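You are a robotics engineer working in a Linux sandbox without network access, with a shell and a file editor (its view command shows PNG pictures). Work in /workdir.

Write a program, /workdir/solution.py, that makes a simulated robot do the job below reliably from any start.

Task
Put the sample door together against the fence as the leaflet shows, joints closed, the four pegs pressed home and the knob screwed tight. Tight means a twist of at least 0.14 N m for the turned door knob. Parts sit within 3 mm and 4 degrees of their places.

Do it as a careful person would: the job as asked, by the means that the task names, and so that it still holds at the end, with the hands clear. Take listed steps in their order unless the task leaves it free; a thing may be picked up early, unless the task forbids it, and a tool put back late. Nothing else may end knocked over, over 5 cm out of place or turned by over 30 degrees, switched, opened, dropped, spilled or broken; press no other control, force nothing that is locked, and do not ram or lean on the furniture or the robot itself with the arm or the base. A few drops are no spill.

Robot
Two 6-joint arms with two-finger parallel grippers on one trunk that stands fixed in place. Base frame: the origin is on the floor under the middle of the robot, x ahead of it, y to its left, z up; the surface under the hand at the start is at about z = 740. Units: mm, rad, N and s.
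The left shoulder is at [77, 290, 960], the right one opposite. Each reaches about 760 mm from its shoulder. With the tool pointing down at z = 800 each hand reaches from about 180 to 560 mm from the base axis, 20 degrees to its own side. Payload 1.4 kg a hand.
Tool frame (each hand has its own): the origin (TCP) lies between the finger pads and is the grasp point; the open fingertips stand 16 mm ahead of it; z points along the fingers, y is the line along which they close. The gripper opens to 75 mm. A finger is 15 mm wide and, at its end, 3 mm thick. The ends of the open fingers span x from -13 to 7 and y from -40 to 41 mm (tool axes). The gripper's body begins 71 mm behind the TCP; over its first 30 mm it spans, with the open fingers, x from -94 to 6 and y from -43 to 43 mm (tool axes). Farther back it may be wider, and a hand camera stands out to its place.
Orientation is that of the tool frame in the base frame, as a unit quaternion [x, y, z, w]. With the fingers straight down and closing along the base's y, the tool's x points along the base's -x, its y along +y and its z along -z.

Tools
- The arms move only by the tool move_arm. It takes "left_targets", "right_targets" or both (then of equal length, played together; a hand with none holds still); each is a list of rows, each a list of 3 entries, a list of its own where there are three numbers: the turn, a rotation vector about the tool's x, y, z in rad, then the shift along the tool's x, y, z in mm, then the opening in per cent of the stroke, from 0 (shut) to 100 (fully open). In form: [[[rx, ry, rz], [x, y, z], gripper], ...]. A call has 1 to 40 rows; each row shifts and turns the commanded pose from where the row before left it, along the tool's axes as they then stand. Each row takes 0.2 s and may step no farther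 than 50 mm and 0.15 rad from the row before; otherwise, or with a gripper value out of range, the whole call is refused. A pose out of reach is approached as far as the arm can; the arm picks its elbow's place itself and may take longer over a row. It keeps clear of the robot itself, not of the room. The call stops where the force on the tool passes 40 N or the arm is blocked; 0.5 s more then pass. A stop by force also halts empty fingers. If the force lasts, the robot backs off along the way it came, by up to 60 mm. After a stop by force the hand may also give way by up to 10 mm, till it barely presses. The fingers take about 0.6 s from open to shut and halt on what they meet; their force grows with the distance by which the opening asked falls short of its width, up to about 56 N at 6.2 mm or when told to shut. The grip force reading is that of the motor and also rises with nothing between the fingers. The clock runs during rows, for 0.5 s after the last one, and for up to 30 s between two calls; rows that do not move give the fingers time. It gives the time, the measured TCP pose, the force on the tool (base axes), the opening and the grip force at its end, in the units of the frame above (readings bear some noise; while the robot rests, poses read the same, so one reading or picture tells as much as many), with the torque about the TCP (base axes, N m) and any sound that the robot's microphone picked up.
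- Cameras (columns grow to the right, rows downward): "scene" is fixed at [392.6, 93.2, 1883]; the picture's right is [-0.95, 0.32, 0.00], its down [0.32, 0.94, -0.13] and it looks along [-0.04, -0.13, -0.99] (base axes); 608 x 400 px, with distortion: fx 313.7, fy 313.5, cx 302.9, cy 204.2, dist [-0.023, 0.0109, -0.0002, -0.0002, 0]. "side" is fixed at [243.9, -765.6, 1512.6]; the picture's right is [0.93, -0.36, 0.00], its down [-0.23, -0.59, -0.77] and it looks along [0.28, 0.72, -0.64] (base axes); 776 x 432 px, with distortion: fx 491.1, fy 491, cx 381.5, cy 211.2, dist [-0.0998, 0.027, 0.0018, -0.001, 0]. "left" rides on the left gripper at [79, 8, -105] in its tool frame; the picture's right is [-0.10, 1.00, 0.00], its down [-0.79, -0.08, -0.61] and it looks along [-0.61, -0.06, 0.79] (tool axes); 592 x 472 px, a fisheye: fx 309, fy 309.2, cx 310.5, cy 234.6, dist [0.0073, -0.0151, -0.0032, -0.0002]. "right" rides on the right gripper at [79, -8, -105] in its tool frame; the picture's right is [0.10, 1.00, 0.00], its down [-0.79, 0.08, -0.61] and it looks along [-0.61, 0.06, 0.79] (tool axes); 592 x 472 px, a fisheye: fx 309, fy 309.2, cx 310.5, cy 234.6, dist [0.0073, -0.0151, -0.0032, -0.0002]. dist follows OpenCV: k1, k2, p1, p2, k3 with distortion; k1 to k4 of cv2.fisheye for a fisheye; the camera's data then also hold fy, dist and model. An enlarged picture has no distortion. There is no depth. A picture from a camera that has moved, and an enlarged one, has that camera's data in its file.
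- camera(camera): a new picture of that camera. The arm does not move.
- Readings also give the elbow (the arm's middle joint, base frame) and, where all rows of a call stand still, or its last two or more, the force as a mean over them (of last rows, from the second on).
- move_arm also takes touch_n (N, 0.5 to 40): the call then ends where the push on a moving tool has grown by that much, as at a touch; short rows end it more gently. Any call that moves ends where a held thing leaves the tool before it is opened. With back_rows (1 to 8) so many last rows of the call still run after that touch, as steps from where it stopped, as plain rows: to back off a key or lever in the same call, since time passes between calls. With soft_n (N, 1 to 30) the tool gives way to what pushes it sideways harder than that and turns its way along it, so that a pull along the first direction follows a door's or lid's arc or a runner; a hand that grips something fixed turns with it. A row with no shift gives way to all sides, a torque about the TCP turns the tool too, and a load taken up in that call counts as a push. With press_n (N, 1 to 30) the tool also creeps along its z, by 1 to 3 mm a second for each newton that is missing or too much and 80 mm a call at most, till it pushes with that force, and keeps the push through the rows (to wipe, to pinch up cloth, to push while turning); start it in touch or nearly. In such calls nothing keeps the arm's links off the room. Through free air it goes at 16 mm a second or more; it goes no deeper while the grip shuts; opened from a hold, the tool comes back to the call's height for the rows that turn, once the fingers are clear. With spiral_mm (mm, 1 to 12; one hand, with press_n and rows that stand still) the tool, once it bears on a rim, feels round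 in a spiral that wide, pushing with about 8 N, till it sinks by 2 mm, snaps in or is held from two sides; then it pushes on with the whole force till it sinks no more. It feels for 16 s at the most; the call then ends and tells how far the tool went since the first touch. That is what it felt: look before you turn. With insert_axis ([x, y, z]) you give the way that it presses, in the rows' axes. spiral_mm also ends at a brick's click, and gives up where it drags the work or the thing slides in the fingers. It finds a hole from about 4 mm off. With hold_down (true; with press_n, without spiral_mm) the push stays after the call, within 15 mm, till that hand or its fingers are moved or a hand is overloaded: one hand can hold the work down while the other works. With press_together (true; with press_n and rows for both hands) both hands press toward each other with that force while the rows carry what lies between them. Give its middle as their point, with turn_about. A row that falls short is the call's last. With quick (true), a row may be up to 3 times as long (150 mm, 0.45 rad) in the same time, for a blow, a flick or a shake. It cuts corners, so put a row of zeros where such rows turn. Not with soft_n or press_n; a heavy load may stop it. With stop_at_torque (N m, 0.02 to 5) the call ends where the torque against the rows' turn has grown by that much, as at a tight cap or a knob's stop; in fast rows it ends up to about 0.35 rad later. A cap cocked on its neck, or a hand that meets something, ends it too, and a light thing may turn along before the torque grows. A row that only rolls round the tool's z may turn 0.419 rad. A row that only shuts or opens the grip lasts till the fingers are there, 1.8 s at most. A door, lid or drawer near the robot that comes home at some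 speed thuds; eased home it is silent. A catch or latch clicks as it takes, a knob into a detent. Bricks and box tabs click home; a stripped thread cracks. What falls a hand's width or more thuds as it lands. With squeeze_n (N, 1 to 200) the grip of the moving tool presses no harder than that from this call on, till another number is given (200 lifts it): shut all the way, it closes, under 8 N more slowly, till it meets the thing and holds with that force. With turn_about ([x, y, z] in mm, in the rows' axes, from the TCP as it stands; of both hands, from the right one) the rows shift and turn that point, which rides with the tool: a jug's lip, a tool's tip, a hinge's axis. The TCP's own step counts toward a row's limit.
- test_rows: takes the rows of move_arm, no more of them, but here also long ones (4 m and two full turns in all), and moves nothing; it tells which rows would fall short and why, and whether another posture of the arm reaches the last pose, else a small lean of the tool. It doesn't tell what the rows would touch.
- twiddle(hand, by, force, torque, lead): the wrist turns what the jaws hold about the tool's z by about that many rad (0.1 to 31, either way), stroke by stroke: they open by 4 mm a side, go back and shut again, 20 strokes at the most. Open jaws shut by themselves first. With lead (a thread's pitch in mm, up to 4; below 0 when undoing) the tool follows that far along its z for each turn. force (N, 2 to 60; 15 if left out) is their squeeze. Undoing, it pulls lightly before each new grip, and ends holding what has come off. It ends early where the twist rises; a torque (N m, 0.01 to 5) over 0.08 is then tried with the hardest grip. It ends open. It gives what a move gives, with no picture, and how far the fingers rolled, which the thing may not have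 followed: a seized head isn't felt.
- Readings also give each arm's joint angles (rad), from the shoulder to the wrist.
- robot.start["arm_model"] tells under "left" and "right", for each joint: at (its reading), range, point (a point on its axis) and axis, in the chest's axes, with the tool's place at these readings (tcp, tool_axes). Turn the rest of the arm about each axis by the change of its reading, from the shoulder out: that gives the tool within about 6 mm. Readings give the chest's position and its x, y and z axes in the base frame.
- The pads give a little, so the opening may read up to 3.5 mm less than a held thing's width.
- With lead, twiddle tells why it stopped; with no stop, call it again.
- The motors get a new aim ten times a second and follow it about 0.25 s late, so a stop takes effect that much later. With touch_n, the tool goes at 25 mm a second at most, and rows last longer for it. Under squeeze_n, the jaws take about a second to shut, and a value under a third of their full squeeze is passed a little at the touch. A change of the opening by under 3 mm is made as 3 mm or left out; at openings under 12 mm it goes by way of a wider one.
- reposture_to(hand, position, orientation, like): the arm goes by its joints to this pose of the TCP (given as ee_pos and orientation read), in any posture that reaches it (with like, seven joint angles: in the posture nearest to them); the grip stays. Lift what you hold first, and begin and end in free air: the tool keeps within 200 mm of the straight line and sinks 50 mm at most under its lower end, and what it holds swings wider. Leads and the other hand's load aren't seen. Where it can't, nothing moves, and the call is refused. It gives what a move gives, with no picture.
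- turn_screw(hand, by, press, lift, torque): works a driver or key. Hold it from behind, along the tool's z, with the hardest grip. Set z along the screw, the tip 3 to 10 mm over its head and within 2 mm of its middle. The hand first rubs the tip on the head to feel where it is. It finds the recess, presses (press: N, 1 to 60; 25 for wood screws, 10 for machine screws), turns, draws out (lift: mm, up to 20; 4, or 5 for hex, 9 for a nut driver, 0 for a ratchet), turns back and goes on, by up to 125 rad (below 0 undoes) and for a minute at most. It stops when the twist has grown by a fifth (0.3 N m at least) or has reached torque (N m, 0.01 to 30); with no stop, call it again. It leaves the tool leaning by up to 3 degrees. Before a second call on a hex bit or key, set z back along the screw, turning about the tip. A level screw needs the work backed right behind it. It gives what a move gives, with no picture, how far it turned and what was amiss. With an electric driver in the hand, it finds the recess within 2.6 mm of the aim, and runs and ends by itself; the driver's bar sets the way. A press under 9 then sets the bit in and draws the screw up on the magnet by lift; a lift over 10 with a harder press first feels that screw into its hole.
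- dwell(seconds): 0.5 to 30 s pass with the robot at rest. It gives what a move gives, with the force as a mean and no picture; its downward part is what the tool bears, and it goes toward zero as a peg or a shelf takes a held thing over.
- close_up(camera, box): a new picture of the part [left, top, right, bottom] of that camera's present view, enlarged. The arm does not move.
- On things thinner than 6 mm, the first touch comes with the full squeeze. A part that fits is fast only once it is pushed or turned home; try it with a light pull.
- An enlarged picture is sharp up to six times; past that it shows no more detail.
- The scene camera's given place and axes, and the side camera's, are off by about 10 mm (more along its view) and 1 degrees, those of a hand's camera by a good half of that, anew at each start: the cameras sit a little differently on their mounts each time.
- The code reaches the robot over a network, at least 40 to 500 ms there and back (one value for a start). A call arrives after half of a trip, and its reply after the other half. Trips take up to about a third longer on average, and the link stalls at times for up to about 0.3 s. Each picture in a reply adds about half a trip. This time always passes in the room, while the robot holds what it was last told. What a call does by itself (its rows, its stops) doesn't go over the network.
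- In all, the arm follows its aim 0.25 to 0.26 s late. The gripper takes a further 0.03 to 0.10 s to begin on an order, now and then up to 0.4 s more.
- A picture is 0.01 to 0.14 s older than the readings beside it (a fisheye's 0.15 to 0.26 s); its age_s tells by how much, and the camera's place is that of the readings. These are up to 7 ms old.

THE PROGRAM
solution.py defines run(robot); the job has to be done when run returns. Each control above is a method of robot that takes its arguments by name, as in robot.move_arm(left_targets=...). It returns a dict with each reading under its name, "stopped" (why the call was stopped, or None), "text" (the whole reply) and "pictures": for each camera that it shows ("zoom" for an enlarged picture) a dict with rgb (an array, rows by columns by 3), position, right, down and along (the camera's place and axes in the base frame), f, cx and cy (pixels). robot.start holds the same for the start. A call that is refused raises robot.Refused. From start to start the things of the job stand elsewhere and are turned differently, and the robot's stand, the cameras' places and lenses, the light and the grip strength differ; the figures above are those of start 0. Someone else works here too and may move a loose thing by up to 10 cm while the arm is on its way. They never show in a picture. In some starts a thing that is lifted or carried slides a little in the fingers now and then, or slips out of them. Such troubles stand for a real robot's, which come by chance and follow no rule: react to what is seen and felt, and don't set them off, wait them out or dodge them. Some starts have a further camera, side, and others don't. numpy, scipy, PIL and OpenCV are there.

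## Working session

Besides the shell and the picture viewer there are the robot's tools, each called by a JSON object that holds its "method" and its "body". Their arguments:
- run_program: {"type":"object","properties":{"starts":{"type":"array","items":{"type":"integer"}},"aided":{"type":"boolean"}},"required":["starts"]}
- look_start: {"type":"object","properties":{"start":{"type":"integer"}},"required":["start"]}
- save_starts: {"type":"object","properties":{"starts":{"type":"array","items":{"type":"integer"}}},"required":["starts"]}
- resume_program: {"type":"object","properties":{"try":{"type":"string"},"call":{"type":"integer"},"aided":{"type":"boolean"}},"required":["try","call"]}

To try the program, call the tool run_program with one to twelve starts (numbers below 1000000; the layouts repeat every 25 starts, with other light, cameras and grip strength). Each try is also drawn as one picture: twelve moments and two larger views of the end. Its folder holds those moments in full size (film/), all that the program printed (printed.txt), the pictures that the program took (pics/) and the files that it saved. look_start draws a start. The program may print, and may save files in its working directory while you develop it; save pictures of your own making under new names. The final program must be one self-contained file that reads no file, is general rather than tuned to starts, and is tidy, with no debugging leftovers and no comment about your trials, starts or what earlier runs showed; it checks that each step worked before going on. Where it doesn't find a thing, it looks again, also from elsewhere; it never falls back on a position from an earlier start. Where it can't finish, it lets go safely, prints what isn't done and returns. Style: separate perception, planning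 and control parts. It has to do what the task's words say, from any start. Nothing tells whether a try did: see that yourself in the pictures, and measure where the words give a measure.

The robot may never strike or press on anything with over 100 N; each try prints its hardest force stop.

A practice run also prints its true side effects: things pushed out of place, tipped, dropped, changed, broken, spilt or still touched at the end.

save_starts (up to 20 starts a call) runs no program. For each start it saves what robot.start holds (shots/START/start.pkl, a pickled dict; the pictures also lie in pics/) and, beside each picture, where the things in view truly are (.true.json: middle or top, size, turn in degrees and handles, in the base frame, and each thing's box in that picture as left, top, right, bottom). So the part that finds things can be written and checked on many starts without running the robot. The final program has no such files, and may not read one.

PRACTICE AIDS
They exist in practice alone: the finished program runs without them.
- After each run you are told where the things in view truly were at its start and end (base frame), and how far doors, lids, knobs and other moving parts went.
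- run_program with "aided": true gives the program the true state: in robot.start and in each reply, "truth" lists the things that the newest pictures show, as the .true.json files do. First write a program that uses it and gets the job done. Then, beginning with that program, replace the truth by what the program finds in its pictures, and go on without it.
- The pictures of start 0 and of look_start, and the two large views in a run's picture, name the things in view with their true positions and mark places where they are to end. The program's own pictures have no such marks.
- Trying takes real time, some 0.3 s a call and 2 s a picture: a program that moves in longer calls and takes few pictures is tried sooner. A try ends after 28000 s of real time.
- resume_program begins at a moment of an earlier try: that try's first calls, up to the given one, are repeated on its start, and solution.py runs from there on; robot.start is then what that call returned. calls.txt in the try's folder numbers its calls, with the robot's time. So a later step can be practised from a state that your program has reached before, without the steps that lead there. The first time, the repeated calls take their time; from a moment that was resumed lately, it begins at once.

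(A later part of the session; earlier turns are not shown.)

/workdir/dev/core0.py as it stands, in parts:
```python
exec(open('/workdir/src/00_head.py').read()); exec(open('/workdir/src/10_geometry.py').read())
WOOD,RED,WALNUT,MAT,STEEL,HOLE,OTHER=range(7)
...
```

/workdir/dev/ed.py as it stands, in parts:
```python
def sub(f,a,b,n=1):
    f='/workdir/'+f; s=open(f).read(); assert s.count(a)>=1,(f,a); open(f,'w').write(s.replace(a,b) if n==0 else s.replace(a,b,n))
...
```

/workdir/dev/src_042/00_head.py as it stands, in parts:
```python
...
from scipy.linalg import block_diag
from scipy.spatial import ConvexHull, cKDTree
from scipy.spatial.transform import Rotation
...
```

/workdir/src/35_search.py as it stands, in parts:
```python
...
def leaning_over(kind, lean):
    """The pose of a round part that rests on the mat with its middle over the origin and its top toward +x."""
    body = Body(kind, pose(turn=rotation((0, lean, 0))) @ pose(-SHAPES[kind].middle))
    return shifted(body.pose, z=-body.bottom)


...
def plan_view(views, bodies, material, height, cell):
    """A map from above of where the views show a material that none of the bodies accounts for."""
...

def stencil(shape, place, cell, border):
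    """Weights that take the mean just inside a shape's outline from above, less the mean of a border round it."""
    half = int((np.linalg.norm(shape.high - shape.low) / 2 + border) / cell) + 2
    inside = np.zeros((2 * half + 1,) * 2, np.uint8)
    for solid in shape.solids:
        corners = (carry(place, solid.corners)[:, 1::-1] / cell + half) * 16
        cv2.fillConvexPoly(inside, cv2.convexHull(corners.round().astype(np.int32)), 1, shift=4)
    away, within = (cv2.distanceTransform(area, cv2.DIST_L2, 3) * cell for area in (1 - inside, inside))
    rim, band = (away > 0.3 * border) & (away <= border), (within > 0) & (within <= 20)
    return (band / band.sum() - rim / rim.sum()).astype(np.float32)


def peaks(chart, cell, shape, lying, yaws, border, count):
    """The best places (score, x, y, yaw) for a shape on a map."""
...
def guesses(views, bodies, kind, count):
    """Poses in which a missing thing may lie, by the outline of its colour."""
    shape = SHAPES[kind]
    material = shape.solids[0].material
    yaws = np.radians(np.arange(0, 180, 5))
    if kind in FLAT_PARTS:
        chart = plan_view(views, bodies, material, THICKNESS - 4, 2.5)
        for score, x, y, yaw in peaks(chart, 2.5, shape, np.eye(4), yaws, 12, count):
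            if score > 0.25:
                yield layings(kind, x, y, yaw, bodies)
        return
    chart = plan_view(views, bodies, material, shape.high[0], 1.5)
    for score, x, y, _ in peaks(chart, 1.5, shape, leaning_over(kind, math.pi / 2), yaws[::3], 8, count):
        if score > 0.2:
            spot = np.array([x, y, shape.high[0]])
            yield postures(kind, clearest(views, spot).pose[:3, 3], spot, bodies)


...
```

```bash
cd /workdir && cat dev/t_pegs.py dev/harness.py dev/sol_drop.py dev/ed.py; cat dev/t_survey.py
```

```text
"""replay one later survey and list the candidates for a round part:  t_pegs.py RUN CALL [kind]"""
import sys; sys.path.insert(0,'/workdir/dev')
from t_resurvey import *
def at(run,call,cp=None):
    cps=sorted(int(re.findall(r'cp_(\d+)',f)[0]) for f in glob.glob(f'/workdir/runs/{run}/cp_*.pkl'))
    c,fs=min(surveys(run),key=lambda s:abs(s[0]+3-call)); j=restore(f'{run}/cp_{cp or min([x for x in cps if x>c],default=cps[-1])}.pkl'); j.bench.robot=Fake(fs)
    return j,j.bench.overview()
if __name__=='__main__':
    run,call=sys.argv[1],int(sys.argv[2]); kind=(sys.argv+['peg'])[3]
    j,views=at(run,call); b=j.bench
    b.parts=[p for p in b.parts if p.kind!=kind or p in b.built_in]
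    for o in guesses(views,b.bodies,kind,8):
        view=clearest(views,o[0].middle); s,body=likeliest(view,b.bodies,o)
        print(f'{s:.2f}',v(body.middle),ps(body.pose),'upright %.2f'%examine(view,b.bodies,o[0])[0])
    ims=[cv2.cvtColor(x.rgb.astype(np.uint8),cv2.COLOR_RGB2BGR) for x in views[:2]]
    ch=plan_view(views,b.bodies,WALNUT,4,1.5); ims.append(cv2.cvtColor((255*ch[:,:480]).astype(np.uint8),cv2.COLOR_GRAY2BGR))
    cv2.imwrite('/tmp/pg.png',np.hstack([cv2.copyMakeBorder(i,0,max(k.shape[0] for k in ims)-i.shape[0],0,4,0) for i in ims]))
"""dev: logging hooks. use: from harness import *; hook(robot)"""
import sys; sys.path.insert(0,'/workdir/dev')
import lib
from lib import *
import traceback,os
class G: n=0; K=None; truth=[]; f=None; robot=None; calls=0; t=0; pics=True; stop=None
def log(*a):
    if G.f is None: G.f=open('log.txt','w')
    print(f'[{G.calls}]',*a,file=G.f); G.f.flush()
def v(x,n=1): return '('+' '.join(f'{a:.{n}f}' for a in np.ravel(x))+')'
def ps(P): return v([*P[:3,3],np.degrees(yaw_of(P)),np.degrees(lean_of(P))])
def ts(T): return v([*T[:3,3],np.degrees(heading(T)),np.degrees(np.arccos(np.clip(-T[2,2],-1,1)))])
def es(e): return v(np.r_[e[:3],np.degrees(e[3:])])
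class Logged:
    def __init__(s,r): s._r=r; s.start=r.start; s.Refused=r.Refused
    def __getattr__(s,name):
        f=getattr(s._r,name)
        def call(**k):
            out=f(**k); G.calls+=1; G.t=out.get('t',G.t)
            if 'truth' in out and out.get('pictures'): G.truth=out['truth']
            opts={a:b for a,b in k.items() if 'targets' not in a}
            opts.pop('squeeze_n',0)
            if out.get('stopped') or (name not in('camera','close_up') and opts): log(name,opts,'STOP:',out.get('stopped'),[(a,b) for a,b in out.items() if not any(a.startswith(p) for p in('left_','right_','chest','text','truth','pictures','stopped','left joints','right joints'))])
            elif any('heard' in a or 'sound' in a or 'reach' in a for a in out): log(name,[(a,b) for a,b in out.items() if 'heard' in a or 'sound' in a or 'reach' in a])
            return out
        return call
def truth_of(part):
    if G.K is None: return ''
    if part.kind=='frame':
        c=[t for t in G.truth if KINDS.get(t['name'])=='grooved stile']
        rel=lambda t:carry(inverse(G.K@part.pose),t['centre'])
        return 'T'+' '.join(t['name'].split()[-1][0]+v([*rel(t)[:2],np.degrees(wrap(2*(np.radians(t['yaw']+90)-yaw_of(part.pose)))/2)],0) for t in G.truth if KINDS.get(t['name']) in FLAT_PARTS and abs(rel(t)[1])<150)
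    c=[t for t in G.truth if KINDS.get(t['name'])==part.kind]
    if not c: return 'T?'
    t=min(c,key=lambda t:np.linalg.norm(carry(inverse(G.K),t['centre'])-part.middle))
    return 'T'+v([*(carry(inverse(G.K),t['centre'])-part.middle),wrap(np.radians(t['yaw']+(-90 if part.kind=='tongued stile' else 90)))*57.3,t['tilt']])
def trace(cls,name,show):
    f=getattr(cls,name)
    def g(self,*a,**k):
        n=G.calls
        try: r=f(self,*a,**k)
        except Trouble as e: log(name,'TROUBLE',e); raise
        s=show(self,r,G.calls-n,*a,**k)
        if s is not None: log(name,s)
        return r
    setattr(cls,name,g)
def show_look(b,r,n,arm,*unsure):
    view,fit=r; G.n+=1
    if G.pics: cv2.imwrite(f'v{G.n:03d}.jpg',draw(view,b.bodies+view.riders,1.5),[1,80])
    d=gap(arm.calibration.camera,view.pose); tool=view.pose@inverse(arm.mount); d=gap(arm.calibration.camera@inverse(arm.mount),tool)
    s=f'#{G.n} {arm.side[0]} {ts(tool)} sh {fit.share:.2f}/{fit.count} d{es(d)} n{n}'
    for p in list(unsure)+([arm.held] if arm.held else []): s+=f' | {p.kind[:7]} {ps(p.pose)} {fit.shares.get(p,-1):.2f}/{fit.counts.get(p,0)} {truth_of(p)}'
    low=[f'{p.kind[:5]}{v(p.pose[:2,3],0)}{fit.shares[p]:.2f}/{fit.counts[p]}' for p in b.parts if fit.counts.get(p,0)>100 and fit.shares[p]<.4]
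    return s+(' LOW '+' '.join(low) if low else '')
RAW=[]
def door(w): log('DOOR',' '.join(f'{p.kind[:5]}{ps(p.pose)}{truth_of(p)}' for p in w.bench.parts if abs(p.pose[1,3])<140))
def hook(robot):
    if 'truth' in robot.start:
        k=[t for t in robot.start['truth'] if 'kit' in t['name']]
        if k: G.K=flat(*k[0]['centre'][:2],0,757)
    trace(Bench,'look',show_look)
    trace(Bench,'survey',lambda b,r,n:' '.join(f'{p.kind[:7]}{ps(p.pose)}' for p in b.parts))
    trace(Bench,'inspect',lambda b,r,n,arm,p:f'{p.kind} {ps(p.pose)}')
    trace(Arm,'settle',lambda a,r,n,T,tol,point=(0,0,0),**k:f'{n}x left {es(a.error(T,point))}' if n else None)
    trace(Arm,'line',lambda a,r,n,T,*x,**k:f'{ts(T)} err {es(a.error(T))} F{v(a.reply[a.side+"_wrist_force"])}'+(f' load {ps(a.load)}' if a.held else '')+(f' f{v(x[1],0)}' if len(x)>1 and np.any(x[1]) else ''))
    trace(Arm,'push',lambda a,r,n,q,f,p:f'f{v(f,0)} F{v(a.reply[a.side+"_wrist_force"])} load {ps(a.load)}')
    trace(Arm,'thrust',lambda a,r,n,q,f0,f,p:f'f{v(f,0)} F{v(a.reply[a.side+"_wrist_force"])} load {ps(a.load)}')
    trace(Arm,'dip',lambda a,r,n,d,p:f'{d:.1f} -> {ps(a.load) if a.held else ts(a.tool)}')
    trace(Arm,'orbit',lambda a,r,n,s0,c,ang,*x,**k:f'{np.degrees(ang):.0f} -> {ts(a.tool)} lag{v(np.degrees(a.command-a.joints-a.lag.lead(a.joints,0)))} tw {a.twist:.2f} M{v(a.reply[a.side+"_torque"],2)} F{v(a.reply[a.side+"_wrist_force"])} w{a.opening} g{a.reply[a.side+"_gripper_force"]}'+(f' load {ps(a.load)}' if a.held else ''))
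    trace(Arm,'swing',lambda a,r,n,T,*x,**k:f'{a.side[0]} {ts(T)} err {es(a.error(T))}')
    trace(Worker,'pick',lambda w,r,n,arm,p,g:f'{p.kind} opening {arm.opening} force {arm.reply[arm.side+"_gripper_force"]}')
    trace(Planner,'fetch',lambda w,r,n,p,*a:f'{p.kind} '+(f'{r[0].side} grip {ts(r[1].tool)} open {r[1].opening:.0f} final {r[2]}' if r else 'None'))
    trace(Planner,'slide',lambda p,r,n,f:f'{ps(f.pose)} '+(f'{r[0]} {r[1]} {ps(r[2])}' if r else 'None'))
    trace(Bench,'release',lambda b,r,n,p:f'{p.kind} {len(b.built_in)} left')
    trace(Seeker,'missed',lambda s,r,n,o:f'{v(o,2)} next {v(s.best(),2)}')
    run0=Arm.run; raw=open('raw.txt','w'); dg=lambda x:v(np.degrees(x),2)
    def run(a,path,force=None,point=TIP):
        q0=a.joints
        try: run0(a,path,force,point)
        finally: print(f'[{G.calls}]',a.side[0],len(path),'q',v(np.degrees(a.joints),1),'want',dg(path[-1]-q0),'miss',dg(a.joints-path[-1]),'lag',dg(a.command-a.joints),'bias',dg(a.lag.lead(a.joints,0)),'M',v(a.reply[a.side+'_torque'],2),'F',v(a.reply[a.side+'_wrist_force']),'el',v(a.reply[a.side+'_elbow'],0),'' if force is None else 'touch',file=raw,flush=True)
    Arm.run=run
    adv=Job.advance
    def advance(j):
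        if not j.bench.stale:
            G.step=getattr(G,'step',0)+1; st=j.next_step(); checkpoint(j,f'{G.calls}'); log('=====',st and st[0],f't={G.t:.0f} real={time.time()-G.t0:.0f}')
            if G.stop and G.stop(j,st): raise KeyError('stop')
        return adv(j)
    Job.advance=advance; G.t0=time.time()
    G.robot=Logged(robot); return G.robot
def guarded(f,robot):
    t=time.time()
    try: f(hook(robot))
    except Exception: log(traceback.format_exc()); print(traceback.format_exc()[-900:])
    print('real %.0f s, cpu %.0f s, looks %d'%(time.time()-t,time.process_time(),G.n))

class _P(pickle.Pickler):
    def persistent_id(s,o): return 'robot' if isinstance(o,Logged) else None
class _U(pickle.Unpickler):
    def persistent_load(s,i): return G.robot
def checkpoint(w,name):
    with open(f'cp_{name}.pkl','wb') as f: _P(f).dump((w,G.calls,G.K,G.n))
    door(w)
def restore(path):
    w,G.calls,G.K,G.n=_U(open('/workdir/runs/'+path,'rb')).load()
    b=w.bench; N={s.name:s for s in SLOTS}
    w.pushes=collections.Counter({N[k.name]:p for k,p in w.pushes.items()})
    if not hasattr(w,'silent'): w.silent=collections.Counter()
    for a in w.worker.arms: a.snaps=getattr(a,'snaps',0); a.sign=1 if a.side=='left' else -1
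    for p in w.bench.parts+[a.held for a in w.worker.arms if a.held]: p.shape=SHAPES[p.kind]
    b.kit.shape=SHAPES['kit']
    if not hasattr(b,'mistaken'): b.mistaken=[]
    if not hasattr(w,'begun'): w.begun=set()
    if not hasattr(b,'ties'): b.ties={}; w.tight=False
    if 'frame' in b.__dict__:
        b.kit_pose=b.__dict__.pop('frame'); b.built_in={}; w.door.note_progress(); f=w.door.filled()
        for sl,sd in HOLES if TONGUED in f else ():
            p=w.door.standing_at('peg',w.door.hole(sl,sd,f[sl]))
            if p in b.ties: b.built_in[p]=raised(w.door.hole(sl,sd),-15)
        if w.tight: b.built_in[b.of_kind('knob')[0]]=raised(TONGUED.place,THICKNESS)
    return w
def pick_cp(robot,*paths):
    """the checkpoint whose time matches this resume"""
    def t(p):
        run,n=p.split(':'); return next(float(l.split()[1]) for l in open(f'/workdir/runs/{run}/calls.txt') if l.split()[0]==n)
    p=min(paths,key=lambda p:abs(t(p)-robot.start['t'])); return p.replace(':','/cp_')+'.pkl'

def inject_drops(robot,chance,most,seed=None):
    """practice only: let go of a carried part in mid swing"""
    rng=np.random.default_rng(int(abs(sum(robot.start['left_ee_pos'])*1000+robot.start['pictures']['scene']['position'][0]*1000)) if seed is None else seed)
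    run1,swing1=Arm.run,Arm.swing; G.drops=0; G.swinging=False
    def swing(a,*x,**k):
        G.swinging=True
        try: return swing1(a,*x,**k)
        finally: G.swinging=False
    def run(a,path,force=None,point=TIP):
        if G.swinging and a.held and G.drops<most and len(path)>5 and rng.random()<chance.get(a.held.kind,0):
            G.drops+=1; k=int(rng.integers(3,len(path))); run1(a,path[:k]); held=a.held; log('DROP',held.kind,ps(a.load))
            a.held=None; a.set_opening(a.opening+12); a.shut(); a.held=held
            raise Trouble('injected: the held thing left the tool')
        return run1(a,path,force,point)
    Arm.run,Arm.swing=run,swing
    return rng
import sys; sys.path.insert(0,'/workdir/dev')
from harness import *
def go(robot):
    chance={'peg':.4,'knob':.6}
    rng=inject_drops(robot,chance,4)
    if rng.random()<.6: chance.update({'rail':.2,'board':.12,'tongued stile':.4})
    G.stop=lambda j,st: G.calls>1900
    Job(robot).run()
def run(robot): guarded(go, robot)
def sub(f,a,b,n=1):
    f='/workdir/'+f; s=open(f).read(); assert s.count(a)>=1,(f,a); open(f,'w').write(s.replace(a,b) if n==0 else s.replace(a,b,n))
def between(f,a,b,new):
    f='/workdir/'+f; s=open(f).read(); i=s.index(a); j=s.index(b,i) if b else len(s); open(f,'w').write(s[:i]+new+s[j:])
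"""replay the first survey of recorded runs; print errors against the layout's truth"""
import sys; sys.path.insert(0,'/workdir/dev')
from lib import *
import glob,re,multiprocessing as mp
def load(f):
    d=json.load(open(f[:-4]+'.json')); d['rgb']=cv2.imread(f)[...,::-1].copy(); return d
class Fake:
    def __init__(s,run):
        fs=sorted(glob.glob(f'/workdir/runs/{run}/pics/*.png'))
        s.scene=[f for f in fs if f.endswith('scene.png') and '000_' not in f]; s.zoom=[f for f in fs if f.endswith('zoom.png')]
    def camera(s,camera): return {'pictures':{'scene':load(s.scene.pop(0))}}
    def close_up(s,camera,box): return {'pictures':{'zoom':load(s.zoom.pop(0))}}
def one(run):
    s=int(run.split('start')[1]); K,B=truth_world(truth_things(s))
    b=Bench(Fake(run)); keep=[]; ov=b.overview
    b.overview=lambda:keep.extend(ov()) or keep
    t=time.time()
    try: b.survey()
    except Exception as e: return f'{run} {e!r}'
    errs=[]
    for p in b.parts:
        c=[t for t in B if t.kind==p.kind]
        if p.kind=='peg' or not c: continue
        q=min(c,key=lambda t:np.linalg.norm(t.middle-p.middle)); errs.append((p.kind[:2],q.middle-p.middle,p.middle))
    E=np.array([e[1] for e in errs]); med=np.median(E,axis=0); w=errs[np.abs(E[:,:2]).max(axis=1).argmax()]
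    if len(sys.argv)>1: cv2.imwrite(f'/tmp/sv_{run}.jpg',np.hstack([cv2.resize(draw(v,b.bodies,1.5),None,fx=1,fy=1)[:900] if False else cv2.copyMakeBorder(im:=draw(v,b.bodies,1.3),0,800-im.shape[0],0,4,0) for v in keep]))
    return f'{run:13s} n{len(b.parts)} med {med[:2].round(1)} worst {w[0]} {w[1][:2].round(1)} z{w[2][2]:.0f} f{keep[0].focus[0]:.0f} {time.time()-t:.0f}s'
if __name__=='__main__':
    runs=sys.argv[1:] or [r for r in sorted(d.split('/')[-1] for d in glob.glob('/workdir/runs/0*')) if r[:3] in('031','037','039','041') or int(r[:3])>41]
    with mp.Pool(2) as p:
        for l in p.imap(one,runs): print(l,flush=True)
```

```bash
cd /workdir && cat src/50_arm*
```

```text
# ----------------------------------------------------------------------------
# Control: the arms
# ----------------------------------------------------------------------------

JOINTS = [0, 1, 3, 4, 5, 6]
SHOULDER = 1
STIFFNESS = np.array([80.0, 80.0, 80.0, 10.0, 10.0, 10.0]) * 1000
FRICTION_LAG = np.radians([0.5, 1.8, 0.8, 1.0, 0.8, 0.8])
SLIP_NOISE = np.radians([0.1, 0.2, 0.3, 0.2, 0.15, 0.13])
SLIDING = np.radians([0.3, 0.15, 0.15, 0.15, 0.15, 0.15])
PLAY = np.radians(0.25)
WEIGHT_SAG = np.radians([0, 0.2, 0.2, 0.5, 0.5, 0.5])
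USUAL_WEIGHTS = np.array([0, 8, 5, 0.6, 0, 0])
POSE_NOISE = spread(0.15, 0.1)
JOINT_NOISE = math.radians(0.03)
STRAIGHTEST_ELBOW = 0.6
LENS = (79, 0, -105, 1)
BASE_FRONT = 195.0
BASE_TOP = 865.0
CROSSING = 160.0
TIP = (0, 0, FINGERTIP)
NO_FORCE = np.zeros(3)
FULL_SQUEEZE = 200
PUSHING_PACE = 18.0


class Chain:
    """An arm's kinematics, as the robot states them."""

    def __init__(self, start, side):
        model = start["arm_model"][side]
        chest = pose(start["chest position"], Rotation.from_matrix(np.transpose(start["chest axes"])).as_matrix())
        self.zero = np.array(model["at"])[JOINTS]
        self.low, self.high = np.array(model["range"])[JOINTS].T
        self.low[2] = STRAIGHTEST_ELBOW - 0.1
        self.pivots = carry(chest, np.array(model["point"])[JOINTS])
        self.axes = unit(np.array(model["axis"])[JOINTS]) @ chest[:3, :3].T
        self.screws = np.zeros((6, 4, 4))
        self.screws[:, :3, :3] = np.cross(np.eye(3), self.axes[:, None])
        self.screws[:, :3, 3] = np.cross(self.pivots, self.axes)
        self.tool = chest @ pose(model["tcp"], Rotation.from_matrix(np.transpose(model["tool_axes"])).as_matrix())

    def frames(self, joints):
        """The tool's pose, and each joint's axis and a point on it. Takes one set of joints or many."""
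        angles = (joints - self.zero)[..., None, None]
        steps = np.eye(4) + np.sin(angles) * self.screws + (1 - np.cos(angles)) * (self.screws @ self.screws)
        links = np.stack(list(itertools.accumulate(np.moveaxis(steps, -3, 0), np.matmul)), axis=-3)
        axes, pivots = (np.einsum("...nij,nj->...ni", links[..., :3, :3], items) for items in (self.axes, self.pivots))
        return links[..., -1, :, :] @ self.tool, axes, pivots + links[..., :3, 3]

    def place(self, joints):
        return self.frames(joints)[0]

    def jacobian(self, joints, point=(0, 0, 0)):
        """How a point of the tool shifts, and how the tool turns, with each joint."""
        tool, axes, pivots = self.frames(joints)
        return np.vstack([np.cross(axes, carry(tool, point) - pivots).T, axes.T])

    def guess(self, targets):
        """Joints that head the arm and the hand about the right way for these poses."""
        def bearing(p):
            return np.arctan2(p[..., 1, 3] - self.pivots[0, 1], p[..., 0, 3] - self.pivots[0, 0])
        swing = bearing(targets) - bearing(self.tool)
        turn = targets[..., :3, :3] @ self.tool[:3, :3].T
        yaw = np.arctan2(turn[..., 1, 0] - turn[..., 0, 1], turn[..., 0, 0] + turn[..., 1, 1])
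        joints = np.tile(self.zero, (*swing.shape, 1))
        joints[..., 0] += swing * np.sign(self.axes[0, 2])
        joints[..., 5] = wrap(joints[..., 5] + (yaw - swing) * np.sign(self.axes[5, 2]))
        return joints

    def solve(self, targets, joints):
        """The joints for one pose or many, from nearby ones; NaN where there are none."""
        for _ in range(20):
            tool, axes, pivots = self.frames(joints)
            turn = rotation_vector(targets[..., :3, :3] @ np.swapaxes(tool[..., :3, :3], -1, -2))
            error = np.concatenate([targets[..., :3, 3] - tool[..., :3, 3], 200 * turn], axis=-1)
            missed = np.linalg.norm(error, axis=-1, keepdims=True) > 0.005
            if not missed.any():
                break
            slopes = np.concatenate([np.cross(axes, tool[..., None, :3, 3] - pivots), 200 * axes], axis=-1)
            step = np.linalg.solve(slopes @ np.swapaxes(slopes, -1, -2) + 4 * np.eye(6), slopes @ error[..., None])[..., 0]
            joints = joints + step / np.maximum(1, np.abs(step).max(axis=-1, keepdims=True) / 0.5)
        return np.where(missed, np.nan, joints)

    def margin(self, joints):
        """How far the joints are from their ends, and the hand from where the robot won't let it go; below 0 if beyond.

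        The hand's camera is kept off the robot's base, and the hand off the other arm's side.
        """
        tool = self.place(joints)
        lens = tool @ LENS
        clear = np.minimum(np.maximum(lens[..., 0] - BASE_FRONT, lens[..., 2] - BASE_TOP),
                           CROSSING + np.sign(self.pivots[0, 1]) * tool[..., 1, 3]) / 150
        return np.nan_to_num(np.minimum(np.minimum(joints - self.low, self.high - joints).min(axis=-1), clear), nan=-1.0)

    def weights(self, joints):
        """About how the arm's own weight loads each joint (N m)."""
        tool, axes, pivots = self.frames(joints)
        masses = np.array([0, 1.4, 1.0, 0.45, 0.4, 0.8])
        centres = (pivots + np.vstack([pivots[1:], tool[:3, 3]])) / 2
        return np.array([masses[j:] @ np.cross(centres[j:] - pivots[j], (0, 0, -0.00981)) @ axes[j] for j in range(6)])


class Calibration:
    """Where an arm's tool truly is over the kit, learnt from its camera (a Kalman filter).

    The unknowns are the kit's pose, the tool's pose on the wrist, and for each
    joint an offset, its give under weight, its play and a passing error.
    """

    PASSING = np.radians([0.15, 0.1, 0.12, 0.15, 0.15, 0.15])

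    def __init__(self, chain, kit):
        self.chain = chain
        self.kit = kit
        self.state = np.zeros(36)
        self.covariance = np.diag(np.concatenate([
            spread(20, 1.5, 2, 0.2), spread(4, 0.7), np.radians(np.full(6, 2.0)),
            (0.0001, 0.002, 0.002, 0.005, 0.01, 0.001), np.radians([0.25, 0.06, 0.08, 0.08, 0.08, 0.08]),
            self.PASSING]) ** 2)
        self.seen_at = chain.zero

    def kept(self, joints):
        """How much of the passing error is left this far from the last picture."""
        return math.exp(-np.linalg.norm(joints - self.seen_at) / 0.5)

    def factors(self, joints, play):
        return np.hstack([np.eye(6), np.diag(self.chain.weights(joints)), np.diag(play), np.eye(6) * self.kept(joints)])

    def frames(self):
        return nudge(self.kit, self.state[:6]), nudge(np.eye(4), self.state[6:12])

    def tool(self, joints, play):
        kit, wrist = self.frames()
        return inverse(kit) @ self.chain.place(joints + self.factors(joints, play) @ self.state[12:]) @ wrist

    def true_joints(self, targets, near=None):
        kit, wrist = self.frames()
        targets = kit @ targets @ inverse(wrist)
        return self.chain.solve(targets, self.chain.guess(targets) if near is None else near)

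    def joints(self, target, near, play):
        """The readings at which the tool truly has a pose; NaN if there are none."""
        true = self.true_joints(target, near)
        readings = true - self.factors(true, play) @ self.state[12:]
        return true - self.factors(readings, play) @ self.state[12:]

    def margins(self, targets):
        """How far the joints would be from their ends at each of many poses."""
        return self.chain.margin(self.true_joints(targets) - self.state[12:18])

    def bearing(self, place):
        """The yaw in which a place on the kit lies from the shoulder."""
        away = place[:3, 3] - carry(inverse(self.frames()[0]), self.chain.pivots[0])
        return math.atan2(away[1], away[0])

    def expect(self, joints, play, mount):
        """Get ready for a picture from here. Gives the camera's pose and its covariance."""
        kept = self.kept(joints)
        self.state[30:] *= kept
        self.covariance[30:] *= kept
        self.covariance[:, 30:] *= kept
        self.covariance[30:, 30:] += np.diag(self.PASSING ** 2) * (1.2 - kept ** 2)
        self.seen_at = joints
        camera, state = self.tool(joints, play) @ mount, self.state
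        self.slopes = np.empty((6, len(state)))
        for index, step in enumerate(1e-5 * np.eye(len(state))):
            self.state = state + step
            self.slopes[:, index] = gap(camera, self.tool(joints, play) @ mount) / 1e-5
        self.state, self.camera = state, camera
        return camera, self.slopes @ self.covariance @ self.slopes.T

    def learn(self, camera, covariance):
        """Take in what the picture made of the expected camera."""
        expected = self.slopes @ self.covariance @ self.slopes.T
        gain = self.covariance @ self.slopes.T @ np.linalg.inv(expected)
        self.state = self.state + gain @ gap(self.camera, camera)
        self.covariance = self.covariance - gain @ (expected - covariance) @ gain.T


class Lag:
    """By how much each joint stays behind its command (a Kalman filter).

    The unknowns are how far the robot's command lies from where it is thought to be,
    each joint's bias and its lag from friction (both in part from the arm's weight).
    """

    def __init__(self, chain):
        self.chain = chain
        self.state = np.r_[np.zeros(18), FRICTION_LAG, np.zeros(6)]
        self.covariance = np.diag(np.r_[np.zeros(6), np.radians(np.full(6, 0.15)), WEIGHT_SAG, 0.25 * FRICTION_LAG,
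                                        WEIGHT_SAG] ** 2)

    def factors(self, joints, direction):
        weights = self.chain.weights(joints)
        return np.hstack([np.eye(6), np.diag(weights), np.diag(direction),
                          np.diag(direction * (np.abs(weights) - USUAL_WEIGHTS))])

    def lead(self, joints, direction):
        return self.factors(joints, direction * np.ones(6)) @ self.state[6:]

    def twists(self, joints):
        _, axes, pivots = self.chain.frames(joints)
        return np.vstack([np.cross(pivots, axes).T, axes.T])

    def forget_command(self, joints, doubt):
        twists = self.twists(joints) * doubt
        self.covariance[:6] = self.covariance[:, :6] = 0
        self.covariance[:6, :6] = twists @ twists.T

    def learn(self, joints, lag, direction, way):
        """Take in the lag after a move, and give the correction for the commanded pose.

        Direction tells which way each joint slid last (0 if it stuck). A lag
        that is far from the expected one comes from a touch and counts little.
        """
        self.covariance[6:12, 6:12] += np.eye(6) * math.radians(0.02 + 0.1 * min(way, 1.0)) ** 2
        rows = np.hstack([-np.linalg.inv(self.twists(joints)), self.factors(joints, direction)])
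        noise = np.diag(np.where(direction != 0, SLIP_NOISE, FRICTION_LAG) ** 2)
        expected, surprise = rows @ self.covariance @ rows.T, lag - rows @ self.state
        oddness = surprise @ np.linalg.solve(expected + noise, surprise)
        gain = self.covariance @ rows.T @ np.linalg.inv(expected + noise * max(1.0, oddness / 20) ** 2)
        self.state = self.state + gain @ surprise
        self.covariance = self.covariance - gain @ rows @ self.covariance
        correction = pose(self.state[:3].copy(), rotation(self.state[3:6]))
        self.state[:6] = 0
        return correction


class Arm:
    """Moves one hand to true poses over the kit, in spite of soft joints with friction."""

    def __init__(self, robot, side):
        self.robot = robot
        self.side = side
        self.sign = 1 if side == "left" else -1
        self.chain = Chain(robot.start, side)
        self.lag = Lag(self.chain)
        self.play = np.zeros(6)
        self.snaps = 0
        self.joints = np.array(robot.start[f"{side}_joint angles"])[JOINTS]
        self.read(robot.start)
        self.find_command(SLIP_NOISE)
        self.grip = 100.0
        self.calibration = None
        self.stated_mount = inverse(self.reading) @ stated_pose(robot.start["pictures"][side])
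        self.mount = None
        self.held = None
        self.hold = None
        self.parked = False

    def read(self, reply):
        """Take in a reply. The joints' coarse readings are refined by that of the tool's pose."""
        joints = np.array(reply[f"{self.side}_joint angles"])[JOINTS]
        tool = pose(reply[f"{self.side}_ee_pos"], Rotation.from_quat(reply[f"{self.side}_orientation"]).as_matrix())
        slopes = self.chain.jacobian(joints) / POSE_NOISE[:, None]
        joints += np.linalg.solve(slopes.T @ slopes + np.eye(6) / JOINT_NOISE ** 2,
                                  slopes.T @ (gap(self.chain.place(joints), tool) / POSE_NOISE))
        self.pass_through(joints)
        self.opening = reply[f"{self.side}_gripper_width"]
        self.reading = tool
        self.snaps += "snap" in str(reply.get("heard"))
        self.reply = reply

    def pass_through(self, joints):
        self.play = np.clip(self.play + (joints - self.joints) / PLAY, -1, 1)
        self.joints = joints

    @property
    def tool(self):
        return self.calibration.tool(self.joints, self.play)

    @property
    def is_shut(self):
        return self.opening < 3

    @property
    def load(self):
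        """The pose of what the hand holds."""
        return self.tool @ self.hold

    def joints_for(self, target, near=None):
        joints = self.calibration.joints(target, near, self.play)
        if self.chain.margin(joints) < 0:
            raise Trouble(f"the {self.side} arm can't reach {np.round(target[:3, 3])}")
        return joints

    def slopes(self, point, joints=None):
        """How a point of the tool shifts over the kit, and how the tool turns, with each joint."""
        slopes = self.chain.jacobian(self.joints if joints is None else joints, point)
        return twice(self.calibration.frames()[0][:3, :3].T) @ slopes

    def plunge(self, point):
        """Where a point of the tool goes for each mm of height as the shoulder alone turns."""
        way = self.slopes(point)[:3, SHOULDER]
        return way / way[2]

    def leaning(self, joints, force, point):
        """By how much the joints have to be led so that a point of the tool pushes with a force (and a torque, N mm)."""
        return self.slopes(point, joints)[:len(force)].T @ force / STIFFNESS

    @property
    def twist(self):
        """The torque (N m) against a clockwise turn about the vertical, with the arm's own friction."""
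        return self.reply[f"{self.side}_torque"][2]

    def row(self, target):
        """The row that takes the command to a pose, rounded as the robot takes it."""
        step = inverse(self.commanded) @ target
        turn, shift = rotation_vector(step[:3, :3]).round(4), step[:3, 3].round(1)
        self.commanded = self.commanded @ pose(shift, rotation(turn))
        return [turn.tolist(), shift.tolist(), float(self.grip)]

    def send(self, commands, rest=0, **options):
        """Run through joint commands, one a row, and stand still for some more rows."""
        rows, stride = [], 3.2 if options.get("quick") else 1
        for command in commands:
            whole = gap(self.commanded, self.chain.place(command))
            count = int(max(np.linalg.norm(whole[:3]) / 40, np.linalg.norm(whole[3:]) / 0.13) / stride) + 1
            rows += [self.row(self.chain.place(joints)) for joints in np.linspace(self.command, command, count + 1)[1:]]
            self.command = command
        rows += [[[0, 0, 0], [0, 0, 0], float(self.grip)]] * rest
        for first in range(0, len(rows), 40):
            self.read(self.robot.move_arm(**{f"{self.side}_targets": rows[first:first + 40]}, **options))
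            trouble = self.reply["stopped"] or any("out of reach" in key for key in self.reply)
            if trouble:
                self.find_command(2 * FRICTION_LAG)
            if trouble and (commands or self.held or "left the tool" not in str(self.reply["stopped"])):
                raise Trouble(f"the {self.side} arm stopped short: {self.reply['stopped'] or 'out of reach'}")
            if self.held and self.is_shut:
                raise Trouble(f"the {self.held.kind} has slipped out of the {self.side} hand")

    def find_command(self, doubt):
        """Where the robot has set the command by itself, take it to lie where the arm is."""
        self.command = self.joints + self.lag.lead(self.joints, 0)
        self.commanded = self.chain.place(self.command)
        self.lag.forget_command(self.joints, doubt)

    def run(self, path, force=None, point=TIP):
        """Follow a path of joint readings. Each joint that is to move is led by its lag, the others rest in the middle.

        A move in touch has a force, with which a point of the tool pushes.
        """
        stops = np.vstack([self.joints, *path])
        directions = np.sign(np.diff(stops, axis=0)) * (np.abs(np.diff(stops, axis=0)) > 1e-5)
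        if len(path) > 1:
            path, directions = stops, np.vstack([directions[0], directions])
        self.send([joints + self.lag.lead(joints, direction) + (0 if force is None else self.leaning(joints, force, point))
                   for joints, direction in zip(path, directions)], rest=1)
        moved = (self.joints - np.where(directions[-1] > 0, stops.min(axis=0), stops.max(axis=0))) * directions[-1]
        self.play = np.where(moved > 2 * PLAY, directions[-1], self.play)
        if force is None:
            slid, way = np.where(moved > SLIDING, directions[-1], 0), float(np.linalg.norm(self.joints - stops[0]))
            self.commanded = self.lag.learn(self.joints, self.command - self.joints, slid, way) @ self.commanded
            self.command = self.chain.solve(self.commanded, self.command)

    def swing(self, target, pace=30.0):
        """Go to a pose with the hand's height and lean kept even: straight with a load, else as the joints like best."""
        start, goal = self.tool, self.joints_for(target)
        count = int(1.3 * max(np.linalg.norm(gap(start, target)[:3]), 300 * np.abs(goal - self.joints).max()) / pace) + 3
        shares = np.arange(1, count + 1) / count
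        leans = [pose((0, 0, end[2, 3]), rotation((0, 0, -heading(end))) @ end[:3, :3]) for end in (start, target)]
        path = []
        for share in 0.3 * shares + 0.7 * (3 * shares ** 2 - 2 * shares ** 3):
            plain = self.joints + share * (goal - self.joints)
            tool = self.calibration.tool(plain, self.play)
            over = (blend(start, target, share) if self.held else tool)[:2, 3]
            even = self.calibration.joints(flat(*over, heading(tool)) @ blend(*leans, share), plain, self.play)
            path.append(even if self.chain.margin(even) > 0 else plain)
        self.run(path)
        if np.linalg.norm(self.error(target)[:3]) > 8:
            self.lag.forget_command(self.joints, 2 * FRICTION_LAG)

    def trace(self, targets, force=None, point=TIP):
        path = [self.joints]
        for target in targets:
            path.append(self.joints_for(target, path[-1]))
        self.run(path[1:], force, point)

    def line(self, target, pace=8.0, force=None, point=TIP):
        """Move the tool straight to a pose."""
        start = self.tool
        whole = gap(start, target)
        count = int(max(np.linalg.norm(whole[:3]), 150 * np.linalg.norm(whole[3:])) / pace) + 1
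        self.trace([blend(start, target, share) for share in np.arange(1, count + 1) / count], force, point)

    def orbit(self, start, centre, angle, rise=0.0, force=None):
        """From a pose, turn the tool about the vertical through a point and raise it on the way."""
        count = int(abs(angle) / 0.125) + 1
        self.trace([flat(*centre[:2], share * angle, share * rise) @ shifted(start, *-centre[:2])
                    for share in np.arange(1, count + 1) / count], force, carry(inverse(start), centre))

    def dip(self, depth, point):
        """Lower a point of the tool by the shoulder alone. That way is exact, as no other joint slips."""
        step = np.eye(6)[SHOULDER] * -depth / self.slopes(point)[2, SHOULDER]
        self.run([self.joints + step * share for share in (0.33, 0.67, 1)], NO_FORCE)

    def drive(self, start, end, direction, limit, tolerance, force):
        """Push something along with the fingertips, from one pose of the tool till they are close to another.

        The push grows as the hand is held back, up to a limit, and the hand is led back to its line as it strays.
        With a force, the push ends that much firmer.
        """
        length = gap(start @ pose(TIP), end @ pose(TIP))[:3] @ direction
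        push, lead = 0.0, np.zeros(3)
        for _ in range(40):
            left = self.error(end, TIP)[:3] @ direction
            if left < tolerance or push > limit:
                break
            rest = max(left - PUSHING_PACE, 0.3 * left - tolerance, 0)
            target = shifted(blend(end, start, min(rest / max(length, 0.01), 1)), *direction * min(length - rest, 0))
            self.line(shifted(target, *lead), 5, push * direction)
            error = self.error(target, TIP)[:3]
            give = direction @ self.slopes(TIP)[:3] @ self.leaning(self.joints, direction, TIP)
            push += 0.7 * (error @ direction) / give
            lead = np.clip(lead + 0.5 * (error - direction * (error @ direction)), -5, 5)
        if force and left < tolerance + 2:
            self.line(shifted(end, *(lead + direction)), 5, (np.clip(push, 0, 3) + force) * direction)

    def can_push(self, joints, force, point):
        """Whether the robot lets the command stay as far beyond the arm as this push needs."""
        lead = gap(self.chain.place(joints), self.chain.place(joints + self.leaning(joints, force, point)))
        return np.linalg.norm(lead[:3]) < 116 and np.linalg.norm(lead[3:]) < math.radians(15.3)

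    def push(self, joints, force, point):
        """Push on something fixed, which the tool touches with the joints at these readings."""
        self.send([joints + self.lag.lead(joints, 0) + self.leaning(joints, force, point)], rest=1)

    def thrust(self, joints, steady, peak, point):
        """From a steady push, push harder for a moment."""
        low, high = (joints + self.lag.lead(joints, 0) + self.leaning(joints, force, point) for force in (steady, peak))
        self.send([high, high, low, low], quick=True)

    def relax(self):
        self.run([self.joints], NO_FORCE)

    def error(self, target, point=(0, 0, 0)):
        """The step that would bring a point of the tool to where the target has it."""
        return gap(self.tool @ pose(point), target @ pose(point))

    def measure(self, tolerance, point, dipping):
        """Turns an error into shares of the tolerance. Before a dip, what counts sideways is where the dip would end."""
        scale = np.eye(6)
        if dipping:
            scale[:2, 2] = -self.plunge(point)[:2]
        return scale / tolerance[:, None]

    def correction(self, error, measure, point):
        """The joint steps likeliest to bring an error within its tolerance. Each joint that moves adds its slip."""
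        slopes, wanted = measure @ self.slopes(point), measure @ error
        options = []
        for chosen in np.array(list(itertools.product((False, True), repeat=6)))[1:]:
            step = np.zeros(6)
            step[chosen] = np.linalg.lstsq(slopes[:, chosen], wanted, rcond=None)[0]
            left = wanted - slopes @ step
            scatter = np.linalg.norm(slopes * SLIP_NOISE * np.where(chosen, 1, 0.15), axis=1)
            options.append((np.prod(ndtr((1 - left) / scatter) - ndtr((-1 - left) / scatter)), step))
        return max(options, key=lambda option: option[0])[1]

    def is_at(self, target, tolerance, point=(0, 0, 0), dipping=False):
        return np.abs(self.measure(tolerance, point, dipping) @ self.error(target, point)).max() <= 1

    def settle(self, target, tolerance, point=(0, 0, 0), dipping=False, tries=8):
        """Correct the pose till a point of the tool is within the tolerance, which widens a little with each try.

        A joint that hasn't moved is led a little farther the next time.
        """
        extra = np.zeros(6)
        for attempt in range(tries):
            if self.is_at(target, tolerance * (1 + 0.08 * attempt), point, dipping):
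                return
            step = self.correction(self.error(target, point), self.measure(tolerance, point, dipping), point)
            extra *= extra * step > 0
            before = self.joints
            self.run([before + step + extra])
            stuck = (np.abs(step) > 2 * SLIDING) & ((self.joints - before) * step < 0.3 * step ** 2)
            most = FRICTION_LAG * (0.5 if dipping else 1)
            extra = np.clip(extra + stuck * np.sign(step) * 2 * SLIDING, -most, most)
        error = self.error(target, point)
        if np.linalg.norm(error[:3]) > 5:
            raise Trouble(f"the {self.side} hand is held back by {error[:3].round()} mm")

    def set_opening(self, opening):
        self.grip = float(np.clip(100 * opening / STROKE, 0, 100))
        self.send([], 2)

    def shut(self, squeeze=FULL_SQUEEZE):
        self.grip = 0.0
        self.send([], 2, squeeze_n=squeeze)

    def picture(self):
        """A picture from the hand's camera, taken at rest."""
        for _ in range(3):
            picture = self.robot.camera(camera=self.side)["pictures"][self.side]
            drift = gap(self.reading, stated_pose(picture) @ inverse(self.stated_mount))
            if np.all(np.abs(drift) < spread(2, 0.6)):
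                break
            self.send([], 1)
        return picture
```

```bash
cd /workdir && grep -n "DROP\|TROUBLE\|=====" runs/050_start620/log.txt | cut -c1-150 | tail -42; cat dev/t_resurvey.py
```

```text
36:[36] ===== pushing the right rail home t=79 real=175
50:[48] ===== laying the left rail t=99 real=200
103:[99] ===== pushing the left rail home t=200 real=344
116:[110] ===== laying board 1 t=218 real=368
142:[134] ===== pushing board 1 home t=260 real=431
165:[155] ===== laying board 2 t=309 real=501
191:[178] ===== pushing board 2 home t=355 real=561
211:[196] ===== laying board 3 t=397 real=615
237:[219] ===== pushing board 3 home t=444 real=676
254:[234] ===== pushing board 3 home t=475 real=722
267:[247] ===== laying board 4 t=496 real=745
291:[269] ===== pushing board 4 home t=536 real=802
307:[283] ===== squaring the rails for the tongued stile t=563 real=842
314:[291] ===== squaring the rails for the tongued stile t=577 real=857
322:[300] ===== laying the tongued stile t=599 real=876
347:[327] ===== pushing the tongued stile home t=643 real=950
371:[347] ===== laying the tongued stile t=682 real=995
396:[372] ===== pushing the tongued stile home t=721 real=1059
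453:[427] ===== pushing the tongued stile home t=802 real=1188
475:[448] ===== pressing peg 1 home t=837 real=1232
489:[459] DROP peg (43.1 -278.2 51.0 -2.4 0.2)
490:[461] swing TROUBLE injected: the held thing left the tool
531:[504] ===== pressing peg 2 home t=923 real=1361
546:[516] DROP peg (85.8 -324.7 53.3 -7.2 0.3)
547:[518] swing TROUBLE injected: the held thing left the tool
562:[536] DROP peg (114.9 -203.0 52.7 6.1 0.3)
563:[538] swing TROUBLE injected: the held thing left the tool
572:[549] look TROUBLE the kit doesn't show as expected in the right camera
573:[549] inspect TROUBLE the kit doesn't show as expected in the right camera
578:[558] look TROUBLE the kit doesn't show as expected in the right camera
579:[558] inspect TROUBLE the kit doesn't show as expected in the right camera
584:[567] look TROUBLE the kit doesn't show as expected in the right camera
585:[567] inspect TROUBLE the kit doesn't show as expected in the right camera
590:[576] look TROUBLE the kit doesn't show as expected in the right camera
591:[576] inspect TROUBLE the kit doesn't show as expected in the right camera
596:[585] look TROUBLE the kit doesn't show as expected in the right camera
597:[585] inspect TROUBLE the kit doesn't show as expected in the right camera
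605:[597] look TROUBLE the kit doesn't show as expected in the right camera
606:[597] pick TROUBLE the kit doesn't show as expected in the right camera
612:[607] look TROUBLE the kit doesn't show as expected in the right camera
613:[607] inspect TROUBLE the kit doesn't show as expected in the right camera
"""replay every later survey of a harness run from the checkpoint nearest before/after it"""
import sys; sys.path.insert(0,'/workdir/dev')
from replay import *
import multiprocessing as mp
class Fake:
    def __init__(s,files): s.f=list(files)
    def camera(s,camera): return {'pictures':{'scene':load(s.f.pop(0))}}
    def close_up(s,camera,box): return {'pictures':{'zoom':load(s.f.pop(0))}}
def surveys(run):
    calls=[l.split() for l in open(f'/workdir/runs/{run}/calls.txt')]
    shots=[int(c[0]) for c in calls if c[3] in('camera','close_up')]
    fs=[f for f in sorted(glob.glob(f'/workdir/runs/{run}/pics/*.png'),key=lambda f:int(f.split('/')[-1].split('_')[0])) if '/000_' not in f]
    return [(shots[i],fs[i:i+4]) for i,f in enumerate(fs) if f.endswith('scene.png')]
def one(run):
    cps=sorted(int(re.findall(r'cp_(\d+)',f)[0]) for f in glob.glob(f'/workdir/runs/{run}/cp_*.pkl')); out=[]
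    for call,fs in surveys(run)[1:]:
        cp=min([c for c in cps if c>call],default=cps[-1]); j=restore(f'{run}/cp_{cp}.pkl'); b=j.bench; b.robot=Fake(fs)
        before={p:p.pose for p in b.parts}; n=len(b.built_in); sc=[]
        ex=lib.examine
        def spy(v,bs,body):
            r=ex(v,bs,body)
            if body.kind=='frame': sc.append(f'{r[0]:.2f}{ps(body.pose)}')
            return r
        lib.examine=spy; t=time.time(); b.survey(); lib.examine=ex
        ch=[f'{p.kind[:5]}'+(f'moved{es(gap(before[p],p.pose))}' if p in before else f'new{ps(p.pose)}') for p in b.parts if p not in before or np.abs(gap(before[p],p.pose)).max()>1e-6]+[f'{p.kind[:5]}gone{ps(p.pose)}' for p in before if p not in b.parts]
        out.append(f'{run} @{call} built {n}>{len(b.built_in)} {sc} {ch} {time.time()-t:.0f}s')
    return '\n'.join(out)
if __name__=='__main__':
    with mp.Pool(2) as p:
        for l in p.imap(one,sys.argv[1:]): print(l,flush=True)
```

```bash
cd /workdir && nproc && sed -n 562,575p runs/050_start620/log.txt | cut -c1-420; python3 dev/t_pegs.py 050_start620 541
```

```text
2
[536] DROP peg (114.9 -203.0 52.7 6.1 0.3)
[538] swing TROUBLE injected: the held thing left the tool
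[541] swing r (-280.2 -474.3 231.0 -60.4 3.1) err (-1.8 0.5 1.3 0.3 -0.1 -0.3)
[545] survey grooved(113.2 0.3 -0.0 -0.2 0.0) knob(-45.8 -391.4 0.0 -0.0 0.0) rail(21.7 -110.3 -0.0 -0.2 0.0) rail(22.6 111.7 -0.1 179.8 0.0) board(76.2 0.4 -0.0 -0.2 0.0) board(40.2 0.6 -0.0 -0.2 0.0) board(4.2 0.7 -0.0 -0.2 0.0) board(-31.8 0.9 -0.0 -0.2 0.0) tongued(-69.4 0.7 0.0 -0.0 0.0) peg(106.7 -109.7 3.0 0.0 0.0) peg(-218.9 -494.1 -13.0 -90.0 90.0)
[545] fetch peg right grip (-14.1 -0.0 32.2 0.0 51.0) open 24 final False
[546] swing r (-218.9 -526.4 68.3 -90.0 39.0) err (0.7 -0.5 1.0 -0.0 0.2 -0.7)
[547] look #127 r (-218.2 -526.0 67.6 -89.6 39.0) sh 0.48/572 d(1.5 -0.1 0.3 -0.1 -0.1 -0.2) n1 | peg (-219.2 -494.2 -13.0 -90.6 90.0) 0.54/119 T(261.4 233.7 30.0 102.0 0.0)
[547] inspect peg (-221.2 -511.7 -17.0 0.0 0.0)
[547] fetch peg right grip (-11.5 6.7 36.9 -30.0 45.0) open 24 final True
[548] swing r (-222.7 -498.5 67.9 -83.5 45.0) err (2.0 2.4 1.2 -0.4 0.5 0.6)
[549] look TROUBLE the kit doesn't show as expected in the right camera
[549] inspect TROUBLE the kit doesn't show as expected in the right camera
[552] swing r (-280.2 -474.3 231.3 -60.5 3.1) err (-0.1 -2.3 0.0 -0.0 -0.5 -0.3)
[556] survey grooved(113.2 0.3 -0.0 -0.2 0.0) knob(-45.7 -391.4 0.0 -0.0 0.0) rail(21.7 -110.3 -0.0 -0.2 0.0) rail(22.6 111.7 -0.1 179.8 0.0) board(76.2 0.4 -0.0 -0.2 0.0) board(40.2 0.6 -0.0 -0.2 0.0) board(4.2 0.7 -0.0 -0.2 0.0) board(-31.8 0.9 -0.0 -0.2 0.0) tongued(-69.4 0.7 0.0 -0.0 0.0) peg(106.7 -109.7 3.0 0.0 0.0) peg(-221.2 -511.7 -17.0 0.0 0.0)
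0.33 (-219.7 -128.5 -13.0) (-219.6 -146.0 -13.0 90.1 90.0) upright 0.13
0.40 (-218.9 -511.7 -13.0) (-219.0 -494.2 -13.0 -89.9 90.0) upright 0.44
0.22 (-239.5 -466.9 -13.0) (-245.5 -450.5 -13.0 -70.0 90.0) upright 0.12
0.11 (-269.0 173.5 -13.0) (-285.7 168.1 -13.0 18.0 90.0) upright 0.00
0.26 (-219.5 184.4 -13.0) (-219.7 166.9 -13.0 89.4 90.0) upright 0.11
0.24 (10.6 441.1 -13.0) (-6.9 441.3 -13.0 -0.9 90.0) upright 0.04
0.21 (-106.1 441.4 -13.0) (-88.6 441.3 -13.0 179.9 90.0) upright 0.12
0.24 (-219.3 221.7 -13.0) (-219.4 204.2 -13.0 89.7 90.0) upright 0.14
```

```bash
cd /workdir && cat src/00_head.py && cat > /tmp/e.py <<'E'
import sys; sys.path.insert(0,'/workdir/dev')
from ed import *
sub('src/35_search.py','''    chart = plan_view(views, bodies, material, shape.high[0], 1.5)
    for score, x, y, _ in peaks(chart, 1.5, shape, leaning_over(kind, math.pi / 2), yaws[::3], 8, count):
''','''    chart = without_streaks(plan_view(views, bodies, material, shape.high[0], 1.5))
    for score, x, y, _ in peaks(chart, 1.5, shape, leaning_over(kind, math.pi / 2), yaws[::3], 8, count + 2):
''')
sub('src/35_search.py','''def stencil(''','''def without_streaks(chart):
    """A map less the long lines that the edges of the kit and the table leave on it."""
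    return chart - np.maximum(*(percentile_filter(chart, 60, size) for size in ((1, 81), (81, 1))))


def stencil(''')
sub('src/00_head.py','from scipy.sp','from scipy.ndimage import percentile_filter\nfrom scipy.sp')
E
python3 /tmp/e.py; cat src/00_head.py; time python3 dev/t_pegs.py 050_start620 541
```

```text
"""Puts the sample door together against the fence of its kit board."""
import collections
import contextlib
import functools
import itertools
import math

import cv2
import numpy as np
from scipy.linalg import block_diag
from scipy.spatial import ConvexHull, cKDTree
from scipy.spatial.transform import Rotation
from scipy.special import ndtr

"""Puts the sample door together against the fence of its kit board."""
import collections
import contextlib
import functools
import itertools
import math

import cv2
import numpy as np
from scipy.linalg import block_diag
from scipy.ndimage import percentile_filter
from scipy.spatial import ConvexHull, cKDTree
from scipy.spatial.transform import Rotation
from scipy.special import ndtr

0.42 (-219.0 -511.0 -13.0) (-219.2 -528.5 -13.0 89.2 90.0) upright 0.44
0.31 (-219.7 -128.0 -13.0) (-219.8 -110.5 -13.0 -89.7 90.0) upright 0.11
0.24 (-219.5 185.1 -13.0) (-219.7 167.6 -13.0 89.4 90.0) upright 0.13
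0.43 (98.1 -188.6 4.0) (111.2 -200.2 4.0 138.3 90.0) upright 0.24
0.24 (-219.4 226.1 -13.0) (-219.6 243.6 -13.0 -89.1 90.0) upright 0.14
0.21 (-256.1 -335.8 0.5) (-256.1 -335.8 -17.0 0.0 0.0) upright 0.23
0.28 (-243.8 20.7 -13.0) (-226.3 22.1 -13.0 -175.6 90.0) upright 0.38
0.28 (224.5 146.4 -13.0) (221.6 129.1 -13.0 80.4 90.0) upright 0.21
0.00 (-256.2 148.8 0.5) (-256.2 148.8 -17.0 0.0 0.0) upright 0.00
0.21 (-250.0 -430.8 0.5) (-250.0 -430.8 -17.0 0.0 0.0) upright 0.22
real	0m18.025s
user	0m34.373s
sys	0m0.156s
```

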